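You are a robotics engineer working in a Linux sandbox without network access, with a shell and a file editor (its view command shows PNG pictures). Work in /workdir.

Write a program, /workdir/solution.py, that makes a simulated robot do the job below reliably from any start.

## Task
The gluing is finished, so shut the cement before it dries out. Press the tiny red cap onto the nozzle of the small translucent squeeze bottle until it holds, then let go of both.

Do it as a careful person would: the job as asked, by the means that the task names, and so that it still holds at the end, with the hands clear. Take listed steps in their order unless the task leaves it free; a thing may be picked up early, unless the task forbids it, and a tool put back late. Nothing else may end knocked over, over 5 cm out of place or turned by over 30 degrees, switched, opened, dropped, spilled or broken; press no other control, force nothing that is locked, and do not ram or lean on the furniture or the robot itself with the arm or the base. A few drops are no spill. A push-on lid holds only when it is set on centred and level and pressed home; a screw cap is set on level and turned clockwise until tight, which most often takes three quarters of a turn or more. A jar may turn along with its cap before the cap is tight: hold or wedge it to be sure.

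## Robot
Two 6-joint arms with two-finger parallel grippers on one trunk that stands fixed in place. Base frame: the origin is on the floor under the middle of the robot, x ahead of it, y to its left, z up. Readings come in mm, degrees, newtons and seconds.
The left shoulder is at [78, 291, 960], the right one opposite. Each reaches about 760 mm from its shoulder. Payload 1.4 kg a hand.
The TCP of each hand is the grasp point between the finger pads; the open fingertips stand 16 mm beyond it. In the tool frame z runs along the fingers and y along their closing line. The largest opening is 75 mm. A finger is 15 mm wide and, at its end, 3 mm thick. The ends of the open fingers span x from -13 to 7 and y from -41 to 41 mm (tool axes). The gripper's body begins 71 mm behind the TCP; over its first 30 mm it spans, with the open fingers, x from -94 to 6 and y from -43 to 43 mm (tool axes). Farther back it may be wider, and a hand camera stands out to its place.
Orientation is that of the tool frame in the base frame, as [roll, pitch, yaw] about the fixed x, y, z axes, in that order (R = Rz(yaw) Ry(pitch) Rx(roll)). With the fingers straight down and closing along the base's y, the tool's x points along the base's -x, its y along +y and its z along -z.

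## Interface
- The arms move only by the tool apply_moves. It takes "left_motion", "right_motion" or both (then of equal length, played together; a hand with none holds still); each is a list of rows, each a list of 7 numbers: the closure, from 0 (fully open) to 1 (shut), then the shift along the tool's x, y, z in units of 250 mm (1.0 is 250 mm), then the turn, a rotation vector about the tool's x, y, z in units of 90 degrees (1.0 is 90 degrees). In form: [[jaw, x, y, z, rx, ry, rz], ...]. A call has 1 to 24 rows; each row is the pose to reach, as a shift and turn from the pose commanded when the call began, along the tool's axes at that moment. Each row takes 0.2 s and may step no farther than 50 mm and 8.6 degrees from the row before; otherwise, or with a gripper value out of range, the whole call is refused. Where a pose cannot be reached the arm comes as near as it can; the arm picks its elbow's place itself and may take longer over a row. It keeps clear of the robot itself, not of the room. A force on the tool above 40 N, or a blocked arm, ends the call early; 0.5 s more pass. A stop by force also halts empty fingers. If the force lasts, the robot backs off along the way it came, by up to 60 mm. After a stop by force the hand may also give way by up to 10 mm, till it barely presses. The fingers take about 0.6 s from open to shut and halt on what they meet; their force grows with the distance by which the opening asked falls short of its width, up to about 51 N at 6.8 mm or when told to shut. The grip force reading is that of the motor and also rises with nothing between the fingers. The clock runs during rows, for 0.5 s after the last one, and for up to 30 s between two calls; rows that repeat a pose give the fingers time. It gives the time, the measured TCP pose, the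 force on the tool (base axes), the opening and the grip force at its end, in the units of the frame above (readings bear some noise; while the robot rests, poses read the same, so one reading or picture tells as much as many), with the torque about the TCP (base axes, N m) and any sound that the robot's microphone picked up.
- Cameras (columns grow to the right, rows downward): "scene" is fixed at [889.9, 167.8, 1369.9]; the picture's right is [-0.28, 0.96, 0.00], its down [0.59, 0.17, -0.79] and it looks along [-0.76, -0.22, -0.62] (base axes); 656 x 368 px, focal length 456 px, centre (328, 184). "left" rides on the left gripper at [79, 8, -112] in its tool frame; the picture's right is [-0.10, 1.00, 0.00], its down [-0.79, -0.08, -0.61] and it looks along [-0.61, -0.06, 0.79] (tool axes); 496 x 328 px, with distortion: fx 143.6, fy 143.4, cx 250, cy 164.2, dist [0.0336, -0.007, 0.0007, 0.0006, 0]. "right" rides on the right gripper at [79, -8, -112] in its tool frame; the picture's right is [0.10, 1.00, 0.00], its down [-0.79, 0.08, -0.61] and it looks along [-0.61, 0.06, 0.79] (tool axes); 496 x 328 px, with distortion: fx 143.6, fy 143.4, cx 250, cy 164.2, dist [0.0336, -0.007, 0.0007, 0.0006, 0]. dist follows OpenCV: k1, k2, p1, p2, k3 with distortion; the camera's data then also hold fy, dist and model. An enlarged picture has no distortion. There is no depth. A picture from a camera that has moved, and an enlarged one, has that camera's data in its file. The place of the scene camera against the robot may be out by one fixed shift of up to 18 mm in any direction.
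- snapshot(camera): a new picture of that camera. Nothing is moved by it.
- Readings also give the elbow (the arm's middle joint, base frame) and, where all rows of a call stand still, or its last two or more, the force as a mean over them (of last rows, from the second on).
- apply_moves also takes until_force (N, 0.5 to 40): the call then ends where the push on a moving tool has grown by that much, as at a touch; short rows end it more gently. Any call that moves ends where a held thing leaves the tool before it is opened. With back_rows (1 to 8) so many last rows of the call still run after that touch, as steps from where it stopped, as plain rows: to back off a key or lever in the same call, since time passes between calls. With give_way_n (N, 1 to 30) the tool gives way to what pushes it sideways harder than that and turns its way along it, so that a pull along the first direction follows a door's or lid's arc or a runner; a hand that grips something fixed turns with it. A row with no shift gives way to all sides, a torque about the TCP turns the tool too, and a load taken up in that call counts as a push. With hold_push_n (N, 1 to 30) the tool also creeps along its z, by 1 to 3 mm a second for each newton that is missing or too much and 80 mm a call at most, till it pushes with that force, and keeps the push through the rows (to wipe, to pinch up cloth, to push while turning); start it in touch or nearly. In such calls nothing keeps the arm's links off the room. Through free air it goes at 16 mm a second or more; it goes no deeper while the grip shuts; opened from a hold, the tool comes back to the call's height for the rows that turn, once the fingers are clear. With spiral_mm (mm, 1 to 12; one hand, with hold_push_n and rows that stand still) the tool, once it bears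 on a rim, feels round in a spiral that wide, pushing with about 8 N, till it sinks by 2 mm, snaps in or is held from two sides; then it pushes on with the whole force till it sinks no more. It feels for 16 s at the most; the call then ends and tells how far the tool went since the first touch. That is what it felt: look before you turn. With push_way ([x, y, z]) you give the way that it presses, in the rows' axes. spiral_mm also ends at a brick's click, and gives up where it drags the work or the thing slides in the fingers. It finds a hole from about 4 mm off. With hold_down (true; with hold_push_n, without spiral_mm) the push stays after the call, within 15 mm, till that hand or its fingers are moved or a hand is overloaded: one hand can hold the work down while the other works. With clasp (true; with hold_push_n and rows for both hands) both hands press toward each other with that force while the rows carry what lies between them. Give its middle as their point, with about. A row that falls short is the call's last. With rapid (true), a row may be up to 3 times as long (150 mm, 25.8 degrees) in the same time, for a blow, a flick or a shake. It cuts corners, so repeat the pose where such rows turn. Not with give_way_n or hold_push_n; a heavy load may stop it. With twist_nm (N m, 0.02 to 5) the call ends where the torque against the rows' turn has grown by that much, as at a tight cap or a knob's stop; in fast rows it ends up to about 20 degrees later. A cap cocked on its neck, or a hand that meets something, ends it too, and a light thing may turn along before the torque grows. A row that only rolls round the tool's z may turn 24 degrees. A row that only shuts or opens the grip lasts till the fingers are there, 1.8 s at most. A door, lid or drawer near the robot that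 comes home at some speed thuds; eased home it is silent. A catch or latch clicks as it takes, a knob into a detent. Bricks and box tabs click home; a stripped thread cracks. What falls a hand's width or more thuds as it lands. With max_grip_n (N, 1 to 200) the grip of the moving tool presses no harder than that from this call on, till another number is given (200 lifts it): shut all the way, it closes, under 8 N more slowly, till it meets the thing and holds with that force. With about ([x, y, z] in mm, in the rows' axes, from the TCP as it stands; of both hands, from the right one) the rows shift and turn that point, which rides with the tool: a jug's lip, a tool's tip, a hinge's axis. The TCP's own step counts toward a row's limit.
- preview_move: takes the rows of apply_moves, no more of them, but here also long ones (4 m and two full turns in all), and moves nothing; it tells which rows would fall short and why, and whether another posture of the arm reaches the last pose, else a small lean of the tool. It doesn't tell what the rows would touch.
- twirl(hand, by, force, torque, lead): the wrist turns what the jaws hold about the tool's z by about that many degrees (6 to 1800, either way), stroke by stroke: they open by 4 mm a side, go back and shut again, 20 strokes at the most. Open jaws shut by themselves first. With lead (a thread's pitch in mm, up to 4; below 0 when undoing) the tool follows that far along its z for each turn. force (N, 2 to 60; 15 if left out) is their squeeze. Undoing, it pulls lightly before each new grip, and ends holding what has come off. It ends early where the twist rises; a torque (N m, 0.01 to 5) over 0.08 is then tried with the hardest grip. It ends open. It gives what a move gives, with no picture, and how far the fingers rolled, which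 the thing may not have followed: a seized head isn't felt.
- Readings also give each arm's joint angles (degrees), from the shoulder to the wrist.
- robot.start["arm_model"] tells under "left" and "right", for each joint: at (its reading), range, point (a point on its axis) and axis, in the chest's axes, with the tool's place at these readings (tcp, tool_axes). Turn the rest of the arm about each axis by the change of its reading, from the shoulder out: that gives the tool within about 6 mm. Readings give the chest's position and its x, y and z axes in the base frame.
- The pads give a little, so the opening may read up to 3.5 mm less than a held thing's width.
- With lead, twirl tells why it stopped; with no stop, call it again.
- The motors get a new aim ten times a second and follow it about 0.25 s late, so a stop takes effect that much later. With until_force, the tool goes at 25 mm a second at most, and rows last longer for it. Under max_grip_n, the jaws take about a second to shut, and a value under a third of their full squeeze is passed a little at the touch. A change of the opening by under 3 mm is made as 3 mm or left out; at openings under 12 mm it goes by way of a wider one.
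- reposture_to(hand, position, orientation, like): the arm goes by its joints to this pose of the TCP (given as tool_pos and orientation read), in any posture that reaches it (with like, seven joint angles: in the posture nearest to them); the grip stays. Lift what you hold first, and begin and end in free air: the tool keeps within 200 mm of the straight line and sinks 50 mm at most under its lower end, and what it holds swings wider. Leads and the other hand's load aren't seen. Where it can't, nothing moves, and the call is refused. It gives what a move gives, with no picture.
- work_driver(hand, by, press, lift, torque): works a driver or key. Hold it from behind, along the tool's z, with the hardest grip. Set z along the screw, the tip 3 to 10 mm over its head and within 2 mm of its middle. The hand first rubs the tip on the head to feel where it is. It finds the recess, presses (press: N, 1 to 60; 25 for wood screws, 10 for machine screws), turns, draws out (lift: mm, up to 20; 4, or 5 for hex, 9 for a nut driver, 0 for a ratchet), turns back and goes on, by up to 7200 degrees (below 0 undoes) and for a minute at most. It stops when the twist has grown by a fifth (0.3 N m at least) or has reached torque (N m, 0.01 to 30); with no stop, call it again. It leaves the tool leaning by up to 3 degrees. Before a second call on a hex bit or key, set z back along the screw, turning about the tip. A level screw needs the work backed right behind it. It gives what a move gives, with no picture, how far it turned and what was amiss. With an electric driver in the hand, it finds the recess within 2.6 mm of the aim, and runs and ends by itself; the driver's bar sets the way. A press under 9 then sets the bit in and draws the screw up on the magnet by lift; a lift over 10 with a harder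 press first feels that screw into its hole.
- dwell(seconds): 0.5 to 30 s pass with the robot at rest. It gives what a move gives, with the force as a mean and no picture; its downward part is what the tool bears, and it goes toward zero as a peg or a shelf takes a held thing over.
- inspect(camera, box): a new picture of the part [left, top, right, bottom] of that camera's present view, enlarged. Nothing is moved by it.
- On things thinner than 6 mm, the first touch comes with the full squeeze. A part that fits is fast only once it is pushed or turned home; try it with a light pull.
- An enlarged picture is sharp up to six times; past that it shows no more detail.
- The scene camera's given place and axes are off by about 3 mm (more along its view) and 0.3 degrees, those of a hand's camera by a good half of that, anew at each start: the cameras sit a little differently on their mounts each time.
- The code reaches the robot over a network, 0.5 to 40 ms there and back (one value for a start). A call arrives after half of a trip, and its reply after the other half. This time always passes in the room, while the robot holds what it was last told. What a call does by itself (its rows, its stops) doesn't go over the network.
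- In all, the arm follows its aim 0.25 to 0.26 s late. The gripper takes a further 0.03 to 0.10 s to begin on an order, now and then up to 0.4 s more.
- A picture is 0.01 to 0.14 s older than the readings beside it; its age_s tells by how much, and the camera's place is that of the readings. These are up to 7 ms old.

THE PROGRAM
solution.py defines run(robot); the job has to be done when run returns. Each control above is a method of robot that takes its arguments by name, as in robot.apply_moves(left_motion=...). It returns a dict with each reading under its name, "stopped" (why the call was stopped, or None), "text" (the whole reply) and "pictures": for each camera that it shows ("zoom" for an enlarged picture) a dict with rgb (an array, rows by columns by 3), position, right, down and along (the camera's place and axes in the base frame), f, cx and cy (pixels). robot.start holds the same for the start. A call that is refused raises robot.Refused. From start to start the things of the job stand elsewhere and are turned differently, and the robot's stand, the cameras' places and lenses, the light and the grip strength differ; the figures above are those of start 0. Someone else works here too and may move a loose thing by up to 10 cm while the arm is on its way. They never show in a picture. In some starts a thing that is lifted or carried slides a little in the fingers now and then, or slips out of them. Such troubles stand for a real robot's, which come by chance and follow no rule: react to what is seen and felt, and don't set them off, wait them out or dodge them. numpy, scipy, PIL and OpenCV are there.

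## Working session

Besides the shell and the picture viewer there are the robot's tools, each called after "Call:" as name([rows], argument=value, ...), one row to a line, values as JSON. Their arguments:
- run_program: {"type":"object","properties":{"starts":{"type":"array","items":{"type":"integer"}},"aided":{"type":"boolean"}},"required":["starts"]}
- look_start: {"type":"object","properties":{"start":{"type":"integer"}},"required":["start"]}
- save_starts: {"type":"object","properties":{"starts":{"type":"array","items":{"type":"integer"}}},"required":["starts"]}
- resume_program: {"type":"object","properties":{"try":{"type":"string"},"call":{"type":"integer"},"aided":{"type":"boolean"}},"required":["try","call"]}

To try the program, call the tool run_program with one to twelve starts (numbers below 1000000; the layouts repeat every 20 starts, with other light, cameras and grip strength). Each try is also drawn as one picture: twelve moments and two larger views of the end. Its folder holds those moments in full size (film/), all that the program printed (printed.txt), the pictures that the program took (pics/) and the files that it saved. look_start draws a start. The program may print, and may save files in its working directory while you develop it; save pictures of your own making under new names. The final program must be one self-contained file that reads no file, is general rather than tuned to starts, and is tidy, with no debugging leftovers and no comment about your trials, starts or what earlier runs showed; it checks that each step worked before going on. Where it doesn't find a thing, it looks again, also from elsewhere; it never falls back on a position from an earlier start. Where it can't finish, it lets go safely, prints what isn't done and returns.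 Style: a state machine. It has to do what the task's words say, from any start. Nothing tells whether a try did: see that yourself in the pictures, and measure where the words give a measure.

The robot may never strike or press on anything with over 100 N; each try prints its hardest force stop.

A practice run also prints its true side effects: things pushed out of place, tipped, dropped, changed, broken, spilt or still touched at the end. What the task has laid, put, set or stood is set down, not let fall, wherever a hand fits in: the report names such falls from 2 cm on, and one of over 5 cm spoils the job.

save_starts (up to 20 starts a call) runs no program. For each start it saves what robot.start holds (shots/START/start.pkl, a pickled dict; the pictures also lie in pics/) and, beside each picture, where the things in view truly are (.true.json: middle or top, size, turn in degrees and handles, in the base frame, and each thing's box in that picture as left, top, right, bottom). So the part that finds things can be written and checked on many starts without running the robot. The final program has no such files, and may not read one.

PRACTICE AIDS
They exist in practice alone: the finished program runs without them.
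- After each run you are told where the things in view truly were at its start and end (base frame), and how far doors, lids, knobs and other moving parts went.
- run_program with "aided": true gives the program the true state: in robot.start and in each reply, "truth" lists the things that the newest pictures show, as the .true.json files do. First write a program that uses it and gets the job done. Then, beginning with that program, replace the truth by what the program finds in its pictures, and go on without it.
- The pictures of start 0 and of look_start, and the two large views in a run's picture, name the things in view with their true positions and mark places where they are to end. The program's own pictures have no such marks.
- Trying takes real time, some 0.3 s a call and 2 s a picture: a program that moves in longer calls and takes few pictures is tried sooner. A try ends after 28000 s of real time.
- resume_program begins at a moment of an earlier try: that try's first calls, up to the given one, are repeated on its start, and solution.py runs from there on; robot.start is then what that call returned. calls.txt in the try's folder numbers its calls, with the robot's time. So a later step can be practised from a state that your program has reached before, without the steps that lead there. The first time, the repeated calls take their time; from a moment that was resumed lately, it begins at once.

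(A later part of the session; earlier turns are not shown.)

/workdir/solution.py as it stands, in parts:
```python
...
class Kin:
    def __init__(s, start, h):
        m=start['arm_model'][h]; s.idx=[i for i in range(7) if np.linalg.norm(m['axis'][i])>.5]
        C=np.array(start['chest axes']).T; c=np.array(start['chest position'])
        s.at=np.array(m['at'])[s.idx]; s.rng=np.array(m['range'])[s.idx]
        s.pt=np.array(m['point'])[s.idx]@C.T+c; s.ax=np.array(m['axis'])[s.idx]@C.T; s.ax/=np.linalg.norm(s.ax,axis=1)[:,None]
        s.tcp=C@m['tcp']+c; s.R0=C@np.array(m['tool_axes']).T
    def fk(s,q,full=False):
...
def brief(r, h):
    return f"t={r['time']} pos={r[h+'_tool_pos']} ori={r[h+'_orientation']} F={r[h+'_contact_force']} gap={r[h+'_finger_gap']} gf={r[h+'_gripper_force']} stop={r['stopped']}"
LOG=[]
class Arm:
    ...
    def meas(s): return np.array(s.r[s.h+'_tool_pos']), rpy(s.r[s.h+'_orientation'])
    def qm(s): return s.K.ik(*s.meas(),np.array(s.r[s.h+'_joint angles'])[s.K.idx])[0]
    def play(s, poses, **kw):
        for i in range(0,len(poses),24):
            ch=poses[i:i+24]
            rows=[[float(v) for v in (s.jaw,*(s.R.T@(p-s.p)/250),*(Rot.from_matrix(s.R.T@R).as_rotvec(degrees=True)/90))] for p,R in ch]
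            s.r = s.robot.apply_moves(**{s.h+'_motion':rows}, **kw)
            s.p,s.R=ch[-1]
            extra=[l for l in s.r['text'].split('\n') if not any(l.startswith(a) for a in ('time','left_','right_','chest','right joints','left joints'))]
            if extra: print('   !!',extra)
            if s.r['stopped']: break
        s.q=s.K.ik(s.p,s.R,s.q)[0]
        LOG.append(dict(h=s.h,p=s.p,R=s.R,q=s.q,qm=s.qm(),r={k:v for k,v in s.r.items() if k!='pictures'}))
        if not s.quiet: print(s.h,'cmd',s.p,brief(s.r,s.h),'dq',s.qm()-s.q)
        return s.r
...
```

```bash
cd /workdir
cat > dev/core.py <<'EOF'
import cv2
import numpy as np
from scipy.ndimage import gaussian_filter1d
from scipy.spatial.transform import Rotation

UP = np.array([0.0, 0.0, 1.0])
TABLE_Z = 750.0

# Profiles of the two round things: (radius, height) in mm, from the foot up.
CAP = np.array([[0, 0], [4.6, 0], [4.6, 1.8], [4.0, 3.2], [3.38, 11.3], [2.62, 12.4], [0, 12.4]])
BOTTLE = np.array([[0, 0], [19.5, 0], [20.9, 1.2], [20.9, 44.5], [18.1, 52.2], [14.2, 56.1], [8.5, 59.5],
                   [9.5, 59.51], [9.5, 66.0], [8.3, 66.05], [3.5, 72.4], [2.4, 82.6], [0, 82.6]])
CAP_HEIGHT, BOTTLE_HEIGHT, COLLAR_FOOT = CAP[-1, 1], BOTTLE[-1, 1], 59.5

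# The arm: joint stiffness (N m / rad), and a detour (degrees) that brings every joint in from one side.
STIFFNESS = np.array([80.0, 80.0, 80.0, 10.0, 10.0, 10.0])
DETOUR = np.array([0.8, -2.5, 2.5, -3.0, 1.5, 1.5])
TRAIL = np.array([0.23, -0.6, 0.55, -0.4, 0.35, 0.35])
OPENING = 75.0


def unit(v):
    v = np.asarray(v, float)
    return v / np.linalg.norm(v, axis=-1, keepdims=True)


def turn(rotvec):
    return Rotation.from_rotvec(rotvec).as_matrix()


def turn_between(a, b):
    """The smallest rotation that takes direction a to direction b."""
    c = np.cross(a, b)
    s = np.linalg.norm(c)
    return turn(c / s * np.arctan2(s, np.dot(a, b))) if s > 1e-9 else np.eye(3)


def angle_between(a, b):
    return np.degrees(np.arccos(np.clip(np.dot(unit(a), unit(b)), -1, 1)))


def heading_vector(heading):
    return np.array([np.cos(np.radians(heading)), np.sin(np.radians(heading)), 0.0])


def hand_axes(heading, lean):
    """Tool axes with a level closing line and the fingers leaning from straight down toward heading."""
    return turn(UP * np.radians(heading)) @ turn([0, -np.radians(lean), 0]) @ np.diag([-1.0, 1.0, -1.0])


class View:
    """One picture with its camera's geometry."""

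    def __init__(self, picture, position, axes):
        self.rgb = picture["rgb"].astype(np.float32)
        self.position, self.axes = np.array(position, float), axes
        self.f = np.array([picture["f"], picture.get("fy", picture["f"])])
        self.centre = np.array([picture["cx"], picture["cy"]]) - 0.5
        self.dist = picture.get("dist")
        self.size = np.array(self.rgb.shape[1::-1])

    def project(self, points):
        d = (np.asarray(points, float) - self.position) @ self.axes.T
        depth = np.maximum(d[..., 2], 1.0)
        x, y = d[..., 0] / depth, d[..., 1] / depth
        if self.dist is not None:
            k1, k2, p1, p2, k3 = self.dist
            r2 = np.minimum(x * x + y * y, 5.0)
            k = 1 + r2 * (k1 + r2 * (k2 + r2 * k3))
            x, y = x * k + 2 * p1 * x * y + p2 * (r2 + 2 * x * x), y * k + p1 * (r2 + 2 * y * y) + 2 * p2 * x * y
        return np.stack([x, y], -1) * self.f + self.centre

    def ray(self, pixel):
        xy = (np.asarray(pixel, float) - self.centre) / self.f
        if self.dist is not None:
            xy = cv2.undistortPoints(xy.reshape(-1, 1, 2), np.eye(3), np.array(self.dist, float)).reshape(xy.shape)
        return unit(np.concatenate([xy, np.ones(xy.shape[:-1] + (1,))], -1) @ self.axes)

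    def depth(self, points):
        return (np.asarray(points, float) - self.position) @ self.axes[2]

    def scale(self, point):
        """Pixels per mm at that point."""
        return self.f[0] / self.depth(point)

    def at_depth(self, pixel, point):
        """The place seen at pixel that lies as deep in the view as point."""
        ray = self.ray(pixel)
        return self.position + ray * self.depth(point) / (ray @ self.axes[2])

    def at_height(self, pixel, z):
        ray = self.ray(pixel)
        return self.position + ray * ((z - self.position[2]) / np.minimum(ray[..., 2:], -1e-3))

    def shows(self, pixels, margin=0):
        return ((pixels >= margin) & (pixels <= self.size - 1 - margin)).all(-1)

    def redness(self):
        return self.rgb[..., 0] - self.rgb[..., 1]

    def blueness(self):
        return np.log((self.rgb[..., 2] + 15) / (self.rgb[..., 0] + 15))

    def brightness(self):
        return np.log(self.rgb[..., :2].mean(-1) + 10)


def sample(image, pixels):
    flat = pixels.reshape(-1, pixels.shape[-2], 2).astype(np.float32)
    values = cv2.remap(image, flat[..., 0], flat[..., 1], cv2.INTER_LINEAR, borderMode=cv2.BORDER_REPLICATE)
    return values.reshape(pixels.shape[:-1] + image.shape[2:])


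class Camera:
    """The scene camera, or the one that rides on an arm."""

    def __init__(self, robot, name, arm=None):
        self.robot, self.name, self.arm = robot, name, arm
        self.first = robot.start["pictures"][name]
        self.position = np.array(self.first["position"], float)
        self.axes = np.array([self.first[k] for k in ("right", "down", "along")], float)
        if arm:
            p, R = arm.pose()
            self.position, self.axes = R.T @ (self.position - p), self.axes @ R

    def view(self, picture):
        if self.arm is None:
            return View(picture, self.position, self.axes)
        p, R = self.arm.pose()
        return View(picture, p + R @ self.position, self.axes @ R.T)

    def look(self):
        return self.view(self.robot.snapshot(camera=self.name)["pictures"][self.name])

    def zoom(self, point, span):
        """An enlarged view, about span mm high, around point; None if the camera doesn't face it."""
        whole = self.view(self.first)
        pixel = whole.project(point)
        if whole.depth(point) < 20 or not whole.shows(pixel, -8):
            return None
        height = span * whole.f[0] * np.linalg.norm(point - whole.position) / whole.depth(point) ** 2
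        box = np.round(whole.size * np.clip(height / whole.size[1], 1 / 8, 1)).astype(int)
        corner = np.clip(np.round(pixel - box / 2).astype(int), 0, whole.size - box)
        reply = self.robot.inspect(camera=self.name, box=[int(v) for v in (*corner, *(corner + box))])
        return self.view(reply["pictures"]["zoom"])


def outline(profile, foot, axis, eye, step):
    """Silhouette of a round body as seen from eye: points, their normals and their heights."""
    to_eye = eye - foot
    eye_z = to_eye @ axis
    eye_r = max(np.linalg.norm(to_eye - eye_z * axis), 1e-6)
    ex = (to_eye - eye_z * axis) / eye_r
    ey = np.cross(axis, ex)
    edges = np.diff(profile, axis=0)
    slope = np.arctan2(-edges[:, 0], edges[:, 1])
    rows = []
    for i, edge in enumerate(edges):
        if abs(np.cos(slope[i])) > 1e-3:
            n = max(1, int(np.linalg.norm(edge) / step))
            r, z = (profile[i] + ((np.arange(n) + 0.5) / n)[:, None] * edge).T
            cosine = (r + np.tan(slope[i]) * (z - eye_z)) / eye_r
            for side in (1, -1):
                rows.append(np.c_[r, z, side * np.arccos(np.clip(cosine, -1, 1)), np.full(n, slope[i])][abs(cosine) < 1])
        if i + 1 < len(edges) and slope[i + 1] > slope[i]:
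            r, z = profile[i + 1]
            n = max(8, int(2 * np.pi * r / step))
            phi = ((np.arange(n) + 0.5) / n * 2 - 1) * np.pi
            tilt = np.arctan((eye_r * np.cos(phi) - r) / (z - eye_z + 1e-9))
            rows.append(np.c_[np.full(n, r), np.full(n, z), phi, tilt][(tilt > slope[i]) & (tilt < slope[i + 1])])
    r, z, phi, tilt = np.vstack(rows).T
    outward = np.cos(phi)[:, None] * ex + np.sin(phi)[:, None] * ey
    points = foot + r[:, None] * outward + z[:, None] * axis
    normals = np.cos(tilt)[:, None] * outward + np.sin(tilt)[:, None] * axis
    reach = 2.2 * profile[:, 0].max() + 0.5 * profile[-1, 1]
    along = np.linspace(-reach, reach, 61)[None, :, None] * unit(points - eye)[:, None]
    probe = (points + normals * 0.01 * profile[:, 0].max() - foot)[:, None] + along
    probe_z = probe @ axis
    probe_r = np.sqrt(np.maximum((probe ** 2).sum(-1) - probe_z ** 2, 0))
    free = ~(probe_r < np.interp(probe_z, profile[1:-1, 1], profile[1:-1, 0], left=0, right=0)).any(1)
    return points[free], normals[free], z[free]


class Body:
    """Pose of a round body, with the share of its silhouette that a picture confirmed."""

    def __init__(self, profile, foot, axis=UP, match=0.0):
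        self.profile, self.foot, self.axis, self.match = profile, np.array(foot, float), unit(axis), match

    @property
    def top(self):
        return self.foot + self.axis * self.profile[-1, 1]

    @property
    def middle(self):
        return (self.foot + self.top) / 2

    def moved(self, shift, rotation=np.eye(3)):
        return Body(self.profile, rotation @ self.foot + shift, rotation @ self.axis, self.match)

    def outline(self, view, spacing=2.0):
        points, normals, heights = outline(self.profile, self.foot, self.axis, view.position,
                                           spacing / view.scale(self.middle))
        return points, normals, heights, view.project(points), unit((normals @ view.axes.T)[:, :2])


def fit_silhouette(view, body, edge_strength, floor, widths, tilt_sd=0.1, range_sd=10.0, keep=None, pin=None):
    """Moves body till its silhouette lies on the picture's edges, searching widths (pixels) in turn."""
    start = body
    for width in widths:
        points, normals, heights, pixels, across = body.outline(view)
        use = view.shows(pixels, 3) & (True if keep is None else keep(points, heights))
        if use.sum() < 12:
            return Body(body.profile, body.foot, body.axis)
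        points, normals, heights, pixels, across = (a[use] for a in (points, normals, heights, pixels, across))
        steps = np.arange(-width - 3, width + 3.01, 0.5)
        strength = edge_strength(pixels[:, None] + steps[None, :, None] * across[:, None], heights)[:, 4:-4]
        steps = steps[4:-4]
        best = (strength * (1 - 0.3 * (steps / (width + 1)) ** 2))[:, 1:-1].argmax(1) + 1
        before, peak, after = (strength[np.arange(len(best)), best + k] for k in (-1, 0, 1))
        offset = steps[best] + 0.25 * np.clip((before - after) / np.minimum(before - 2 * peak + after, -1e-9), -1, 1)
        gain = view.scale(points) / np.linalg.norm((normals @ view.axes.T)[:, :2], axis=1)
        pivot = body.middle
        rows = np.c_[normals, np.cross(points - pivot, normals)] * gain[:, None]
        sight = unit(pivot - view.position)
        prior = np.vstack([np.r_[sight, 0, 0, 0] / range_sd, np.c_[np.zeros((3, 3)), np.eye(3)] / tilt_sd])
        wanted = np.r_[(start.middle - pivot) @ sight / range_sd, np.cross(body.axis, start.axis) / tilt_sd]
        if pin is not None:
            ways = np.cross(view.ray(pin), view.axes[:2])
            firm = 4 * view.scale(body.top)
            prior = np.vstack([prior, np.c_[ways, np.cross(body.top - pivot, ways)] * firm])
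            wanted = np.r_[wanted, ways @ (view.position - body.top) * firm]
        found, change = peak > floor, np.zeros(6)
        for spread in (0.6 * width, 0.3 * width, 0.2 * width):
            weight = found / (1 + ((offset - rows @ change) / max(spread, 0.5)) ** 2) ** 2
            change = np.linalg.solve(rows.T @ (rows * weight[:, None]) + prior.T @ prior + 1e-3 * np.eye(6),
                                     rows.T @ (weight * offset) + prior.T @ wanted)
        match = np.mean(found & (abs(offset - rows @ change) < 1.2))
        axis = turn(change[3:]) @ body.axis
        body = Body(body.profile, pivot + change[:3] - axis * body.profile[-1, 1] / 2, axis, match)
    return body


def fit_cap(view, cap, widths=(8, 5, 3, 2, 2), **options):
    red = view.redness()

    def edge_strength(pixels, heights):
        return -gaussian_filter1d(sample(red, pixels), 2.0, axis=1, order=1)

    return fit_silhouette(view, cap, edge_strength, 0.04 * np.percentile(red, 99.9), widths, **options)


def fit_bottle(view, bottle, widths=(8, 5, 3, 2, 2), **options):
    blue, bright = view.blueness(), view.brightness()

    def edge_strength(pixels, heights):
        body = -4 * gaussian_filter1d(sample(blue, pixels), (2.0), axis=1, order=1)
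        head = abs(gaussian_filter1d(sample(bright, pixels), 1.6, axis=1, order=1))
        return np.where((heights < COLLAR_FOOT)[:, None], body, head)

    return fit_silhouette(view, bottle, edge_strength, 0.008, widths, **options)


def bore_contrast(view, tip, axis):
    """For each pixel, how much darker a nozzle's bore there is than its rim: at the least, and in the mean."""
    first = unit(np.cross(axis, [1.0, 0.3, 0.1]))
    spread = np.c_[view.project(tip + first), view.project(tip + np.cross(axis, first))] - view.project(tip)[:, None]
    half = int(np.ceil(2.6 * np.linalg.norm(spread, axis=1).max())) + 1
    fine = (np.arange((2 * half + 1) * 4) + 0.5) / 4 - half - 0.5
    face = np.stack(np.meshgrid(fine, fine), -1) @ np.linalg.pinv(spread).T
    radius, angle = np.linalg.norm(face, axis=-1), np.arctan2(face[..., 1], face[..., 0])
    bright = view.brightness()

    def mean_over(mask):
        kernel = cv2.resize(mask.astype(np.float32), (2 * half + 1,) * 2, interpolation=cv2.INTER_AREA)
        return cv2.filter2D(bright, -1, kernel / max(kernel.sum(), 1e-6))

    bore = mean_over(radius < 1.25)
    rim = [mean_over((radius > 1.6) & (radius < 2.3) & (np.cos(angle - k * np.pi / 3) > 0.866)) for k in range(6)]
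    return np.min(rim, 0) - bore, np.mean(rim, 0) - bore


def find_bore(view, tip, axis, within):
    """The pixel of the nozzle's bore, no farther than within mm from where tip shows, and its contrast."""
    least, mean = bore_contrast(view, tip, axis)
    grid = np.stack(np.meshgrid(*map(np.arange, view.size)), -1)
    near = np.linalg.norm(grid - view.project(tip), axis=-1) < within * view.scale(tip)
    score = np.where(near & view.shows(grid, 4), least + mean, -1.0)
    peak = np.array(np.unravel_index(score.argmax(), score.shape))[::-1]
    close = np.linalg.norm(grid - peak, axis=-1) < 1.2 * view.scale(tip) + 1
    weight = np.maximum(mean - 0.7 * mean[peak[1], peak[0]], 0) * close + 1e-9 * close
    return (grid * weight[..., None]).sum((0, 1)) / weight.sum(), score.max() / 2


class Arm:
    """One arm: its kinematics, the pose last commanded and the latest readings."""

    def __init__(self, robot, side):
        self.robot, self.side, self.reply = robot, side, robot.start
        model = robot.start["arm_model"][side]
        self.joints = [i for i, axis in enumerate(model["axis"]) if np.linalg.norm(axis) > 0.5]
        chest, chest_axes = np.array(robot.start["chest position"]), np.array(robot.start["chest axes"])
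        self.home = np.array(model["at"])[self.joints]
        self.limits = np.array(model["range"])[self.joints]
        self.points = np.array(model["point"])[self.joints] @ chest_axes + chest
        self.axes = unit(np.array(model["axis"])[self.joints] @ chest_axes)
        self.tcp = np.array(model["tcp"]) @ chest_axes + chest
        self.tool = Rotation.from_matrix((np.array(model["tool_axes"]) @ chest_axes).T).as_matrix()
        self.aim, self.gap = self.home.copy(), OPENING
        self.camera = Camera(robot, side, self)

    def reading(self, name):
        return np.array(self.reply[f"{self.side}_{name}"], float)

    def pose(self):
        return self.reading("tool_pos"), Rotation.from_euler("xyz", self.reading("orientation"), degrees=True).as_matrix()

    def angles(self):
        read = self.reading("joint angles")[self.joints]
        solved = self.solve(*self.pose(), read, margin=-5)
        return read if solved is None else solved

    def chain(self, q):
        """Tool position and axes, joint points and joint axes at the angles q."""
        R, t, points, axes = np.eye(3), np.zeros(3), [], []
        for point, axis, step in zip(self.points, self.axes, turn(self.axes * np.radians(q - self.home)[:, None])):
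            points.append(R @ point + t)
            axes.append(R @ axis)
            R, t = R @ step, t + R @ (point - step @ point)
        return R @ self.tcp + t, R @ self.tool, np.array(points), np.array(axes)

    def solve(self, p, R, seed=None, margin=2.0):
        """Joint angles for a tool pose, or None if it is out of reach."""
        q = np.array(self.aim if seed is None else seed, float)
        for _ in range(40):
            at, axes, points, joint_axes = self.chain(q)
            error = np.r_[p - at, 200 * Rotation.from_matrix(R @ axes.T).as_rotvec()]
            if np.linalg.norm(error) < 0.03:
                return q
            J = np.vstack([np.cross(joint_axes, at - points).T, 200 * joint_axes.T])
            step = np.degrees(np.linalg.solve(J.T @ J + 20 * np.eye(6), J.T @ error))
            new = np.clip(q + step * min(1, 20 / abs(step).max()), self.limits[:, 0] + margin, self.limits[:, 1] - margin)
            if abs(new - q).max() < 1e-3:
                break
            q = new
        return None

    def bearing(self, point):
        return np.degrees(np.arctan2(*(point - self.points[0])[1::-1]))

    def play(self, path, **options):
        """Runs through a list of joint angles, one row each."""
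        for first in range(0, len(path), 24):
            part = path[first:first + 24]
            p0, R0 = self.chain(self.aim)[:2]
            rows = []
            for q in part:
                p, R = self.chain(q)[:2]
                rotation = Rotation.from_matrix(R0.T @ R).as_rotvec(degrees=True)
                rows.append([float(v) for v in (1 - self.gap / OPENING, *(R0.T @ (p - p0) / 250), *(rotation / 90))])
            self.reply = self.robot.apply_moves(**{self.side + "_motion": rows}, **options)
            self.aim = np.array(part[-1])
            if self.reply["stopped"] or "out of reach" in self.reply["text"]:
                raise RuntimeError(self.reply["text"])

    def ramp(self, start, end, pace=1.0):
        """Joint angles in even steps from start to end, each within a row's limits."""
        n = 1
        while True:
            path = [start + (end - start) * k / n for k in range(n + 1)]
            poses = [self.chain(q)[:2] for q in path]
            worst = max(max(np.linalg.norm(b[0] - a[0]) / 40, Rotation.from_matrix(a[1].T @ b[1]).magnitude() / 0.13)
                        for a, b in zip(poses, poses[1:])) / pace
            if worst <= 1:
                return path[1:]
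            n = max(n + 1, int(n * worst))

    def move(self, q, pace=1.0):
        self.play(self.ramp(self.aim, q, pace) + [q])

    def settle(self, q):
        """Comes to rest at q with every joint arriving from the same side, which makes friction repeatable."""
        aim = q - TRAIL
        self.play(self.ramp(self.aim, aim + DETOUR, 0.4) + [aim + DETOUR * k for k in (1, 0.7, 0.4, 0.15, 0, 0)])

    def grip(self, gap, force=None):
        self.gap = gap
        self.play([self.aim] * 2, **({"max_grip_n": force} if force else {}))
EOF
cat > dev/dbg.py <<'EOF'
import pickle
np.set_printoptions(precision=2, suppress=True, linewidth=160)
def st(a): return f"{a.side} t={a.reply['time']} p={a.reading('tool_pos')} F={a.reading('contact_force')} gap={a.reading('finger_gap')} gf={a.reading('gripper_force')}"
def red_blob(view, near, within):
    red=view.redness(); m=(red>0.25*(view.rgb[...,0]+10))&(red>20)
    n,lab,stt,cen=cv2.connectedComponentsWithStats(m.astype(np.uint8))
    sc=view.scale(near); best=None
    for i in range(1,n):
        a=stt[i,4]/sc**2; d=np.linalg.norm(cen[i]-view.project(near))/sc
        if 15<a<250 and d<within and (best is None or d<best[0]): best=(d,cen[i],a)
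    return best
EOF
cat > dev/e8.py <<'EOF'
def see_cap(A,cap,span):
    v=A.camera.zoom(cap.middle,span); d,c,a=red_blob(v,cap.middle,span/2)
    cap=cap.moved(v.at_depth(c,cap.middle)-cap.middle)
    cap=fit_cap(v,cap); print('cap',cap.foot,np.degrees(cap.axis[:2]),round(cap.match,2)); return cap
def run(robot):
    S=robot.start
    bot=np.array([409,-22,750.]); cap=Body(CAP,[573,-49,750])
    A=Arm(robot,'right'); B=Arm(robot,'left')
    B.move(B.solve(np.array([260,300,1000.]),hand_axes(0,0)))
    h=A.bearing(cap.foot); R=hand_axes(h,35); u=heading_vector(h)
    A.gap=22
    A.move(A.solve(cap.foot+[0,0,130],R))
    A.settle(A.solve(cap.foot-5*u+[0,0,55],R)); cap=see_cap(A,cap,70)
    A.settle(A.solve(cap.foot-5*u+[0,0,38],R)); cap=see_cap(A,cap,45)
    side=R[:,1]; roll=np.arcsin(cap.axis@side); R=turn(-u*roll)@R; print('roll',np.degrees(roll),cap.axis@R[:,1])
    A.settle(A.solve(cap.foot-5*u+[0,0,35],R)); cap=see_cap(A,cap,45)
    A.settle(A.solve(cap.foot-5*u+[0,0,19],R)); cap=see_cap(A,cap,45); print(st(A))
    p,Rm=A.pose(); print('rel',(cap.foot-p)@np.c_[u,side,UP])
    A.grip(0,20); print(st(A)); cap=see_cap(A,cap,45)
    p,Rm=A.pose(); held=cap.moved(-Rm.T@p,Rm.T)
    A.move(A.solve(p+[0,0,30],R),.3); print(st(A)); cap=see_cap(A,held.moved(*A.pose()),45)
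    A.move(A.solve(p+[0,0,130],R),.5); print(st(A))
    h2=A.bearing(bot); R=turn(UP*np.radians(h2-h))@R; u=heading_vector(h2)
    A.move(A.solve(bot-5*u+[0,0,135],R),.5); print(st(A))
    cap=see_cap(A,held.moved(*A.pose()),45)
    v=A.camera.zoom(bot+[0,0,55],150)
    cam=bot+[0,0,150]+heading_vector(h2+65)*240; RB=hand_axes(-35,25)
    q=B.solve(cam-RB@B.camera.position,RB); print(q); B.move(q); print(st(B))
    B.camera.look(); B.camera.zoom(bot+[0,0,80],100)
    robot.snapshot(camera='scene')
EOF
cat dev/core.py dev/dbg.py dev/e8.py > solution.py
```

```text
(no output)
```

Call:
run_program(starts=[1], aided=true)

```text
start 1: the program ran to its end; ended at 24 s after 22 calls; force stops 0; side effects: glue cap is still touched; picture: runs/010_start1/film.png
truly, at the start (base frame, mm): squeeze bottle of plastic cement middle [409.0, -22.0, 791.0], turned 127.0 degrees; red cap of the cement bottle middle [573.0, -49.0, 756.0], turned -45.0 degrees; square yellow-rimmed tray middle [469.0, 346.0, 760.0], turned -42.0 degrees
truly, at the end (base frame, mm): squeeze bottle of plastic cement middle [409.0, -22.0, 791.0], turned 127.0 degrees; red cap of the cement bottle middle [406.0, -30.0, 866.0], turned -36.0 degrees; square yellow-rimmed tray middle [469.0, 346.0, 760.0], turned -42.0 degrees; clear cement dish middle [762.0, 66.0, 753.0], turned -45.0 degrees; plain-headed moulding middle [749.0, 256.0, 754.0], turned 75.0 degrees; black-headed moulding middle [759.0, 273.0, 754.0], turned -125.0 degrees; mobile phone middle [612.0, 499.0, 754.0], turned 23.0 degrees
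cap [577.86 -47.21 749.64] [-0.52  1.36] 1.0
cap [576.64 -46.85 750.25] [-1.01  1.11] 1.0
roll 1.4464659626467098 6.774057293748528e-07
cap [576.58 -47.18 750.52] [-1.12  1.08] 1.0
cap [576.41 -46.48 750.36] [-1.71  0.5 ] 0.98
right t=14.0 p=[572.  -49.6 770.6] F=[-5.8 -2.6  1.5] gap=21.8 gf=0.0
rel [  5.33   0.87 -20.24]
right t=15.8 p=[572.3 -49.3 770.6] F=[-4.2 -1.3  1.3] gap=7.8 gf=17.5
cap [579.51 -46.96 749.89] [-2.65  4.9 ] 0.49
right t=17.1 p=[568.8 -51.1 787.4] F=[-0.8 -0.8 -3.5] gap=8.2 gf=18.1
cap [575.5  -48.92 766.52] [-0.88  5.83] 0.47
right t=19.2 p=[569.7 -50.  888.2] F=[-8.  -2.7 -2.8] gap=7.8 gf=17.2
right t=22.0 p=[405.3 -27.6 879.9] F=[4.6 3.  0.3] gap=7.8 gf=17.0
cap [411.64 -23.78 859.1 ] [-2.5   4.42] 0.43
[ 22.11  27.19 106.7   21.66  84.59 -11.73]
left t=24.3 p=[447.7 137.4 836.2] F=[-1.1  1.3  0.4] gap=74.9 gf=0.1
```

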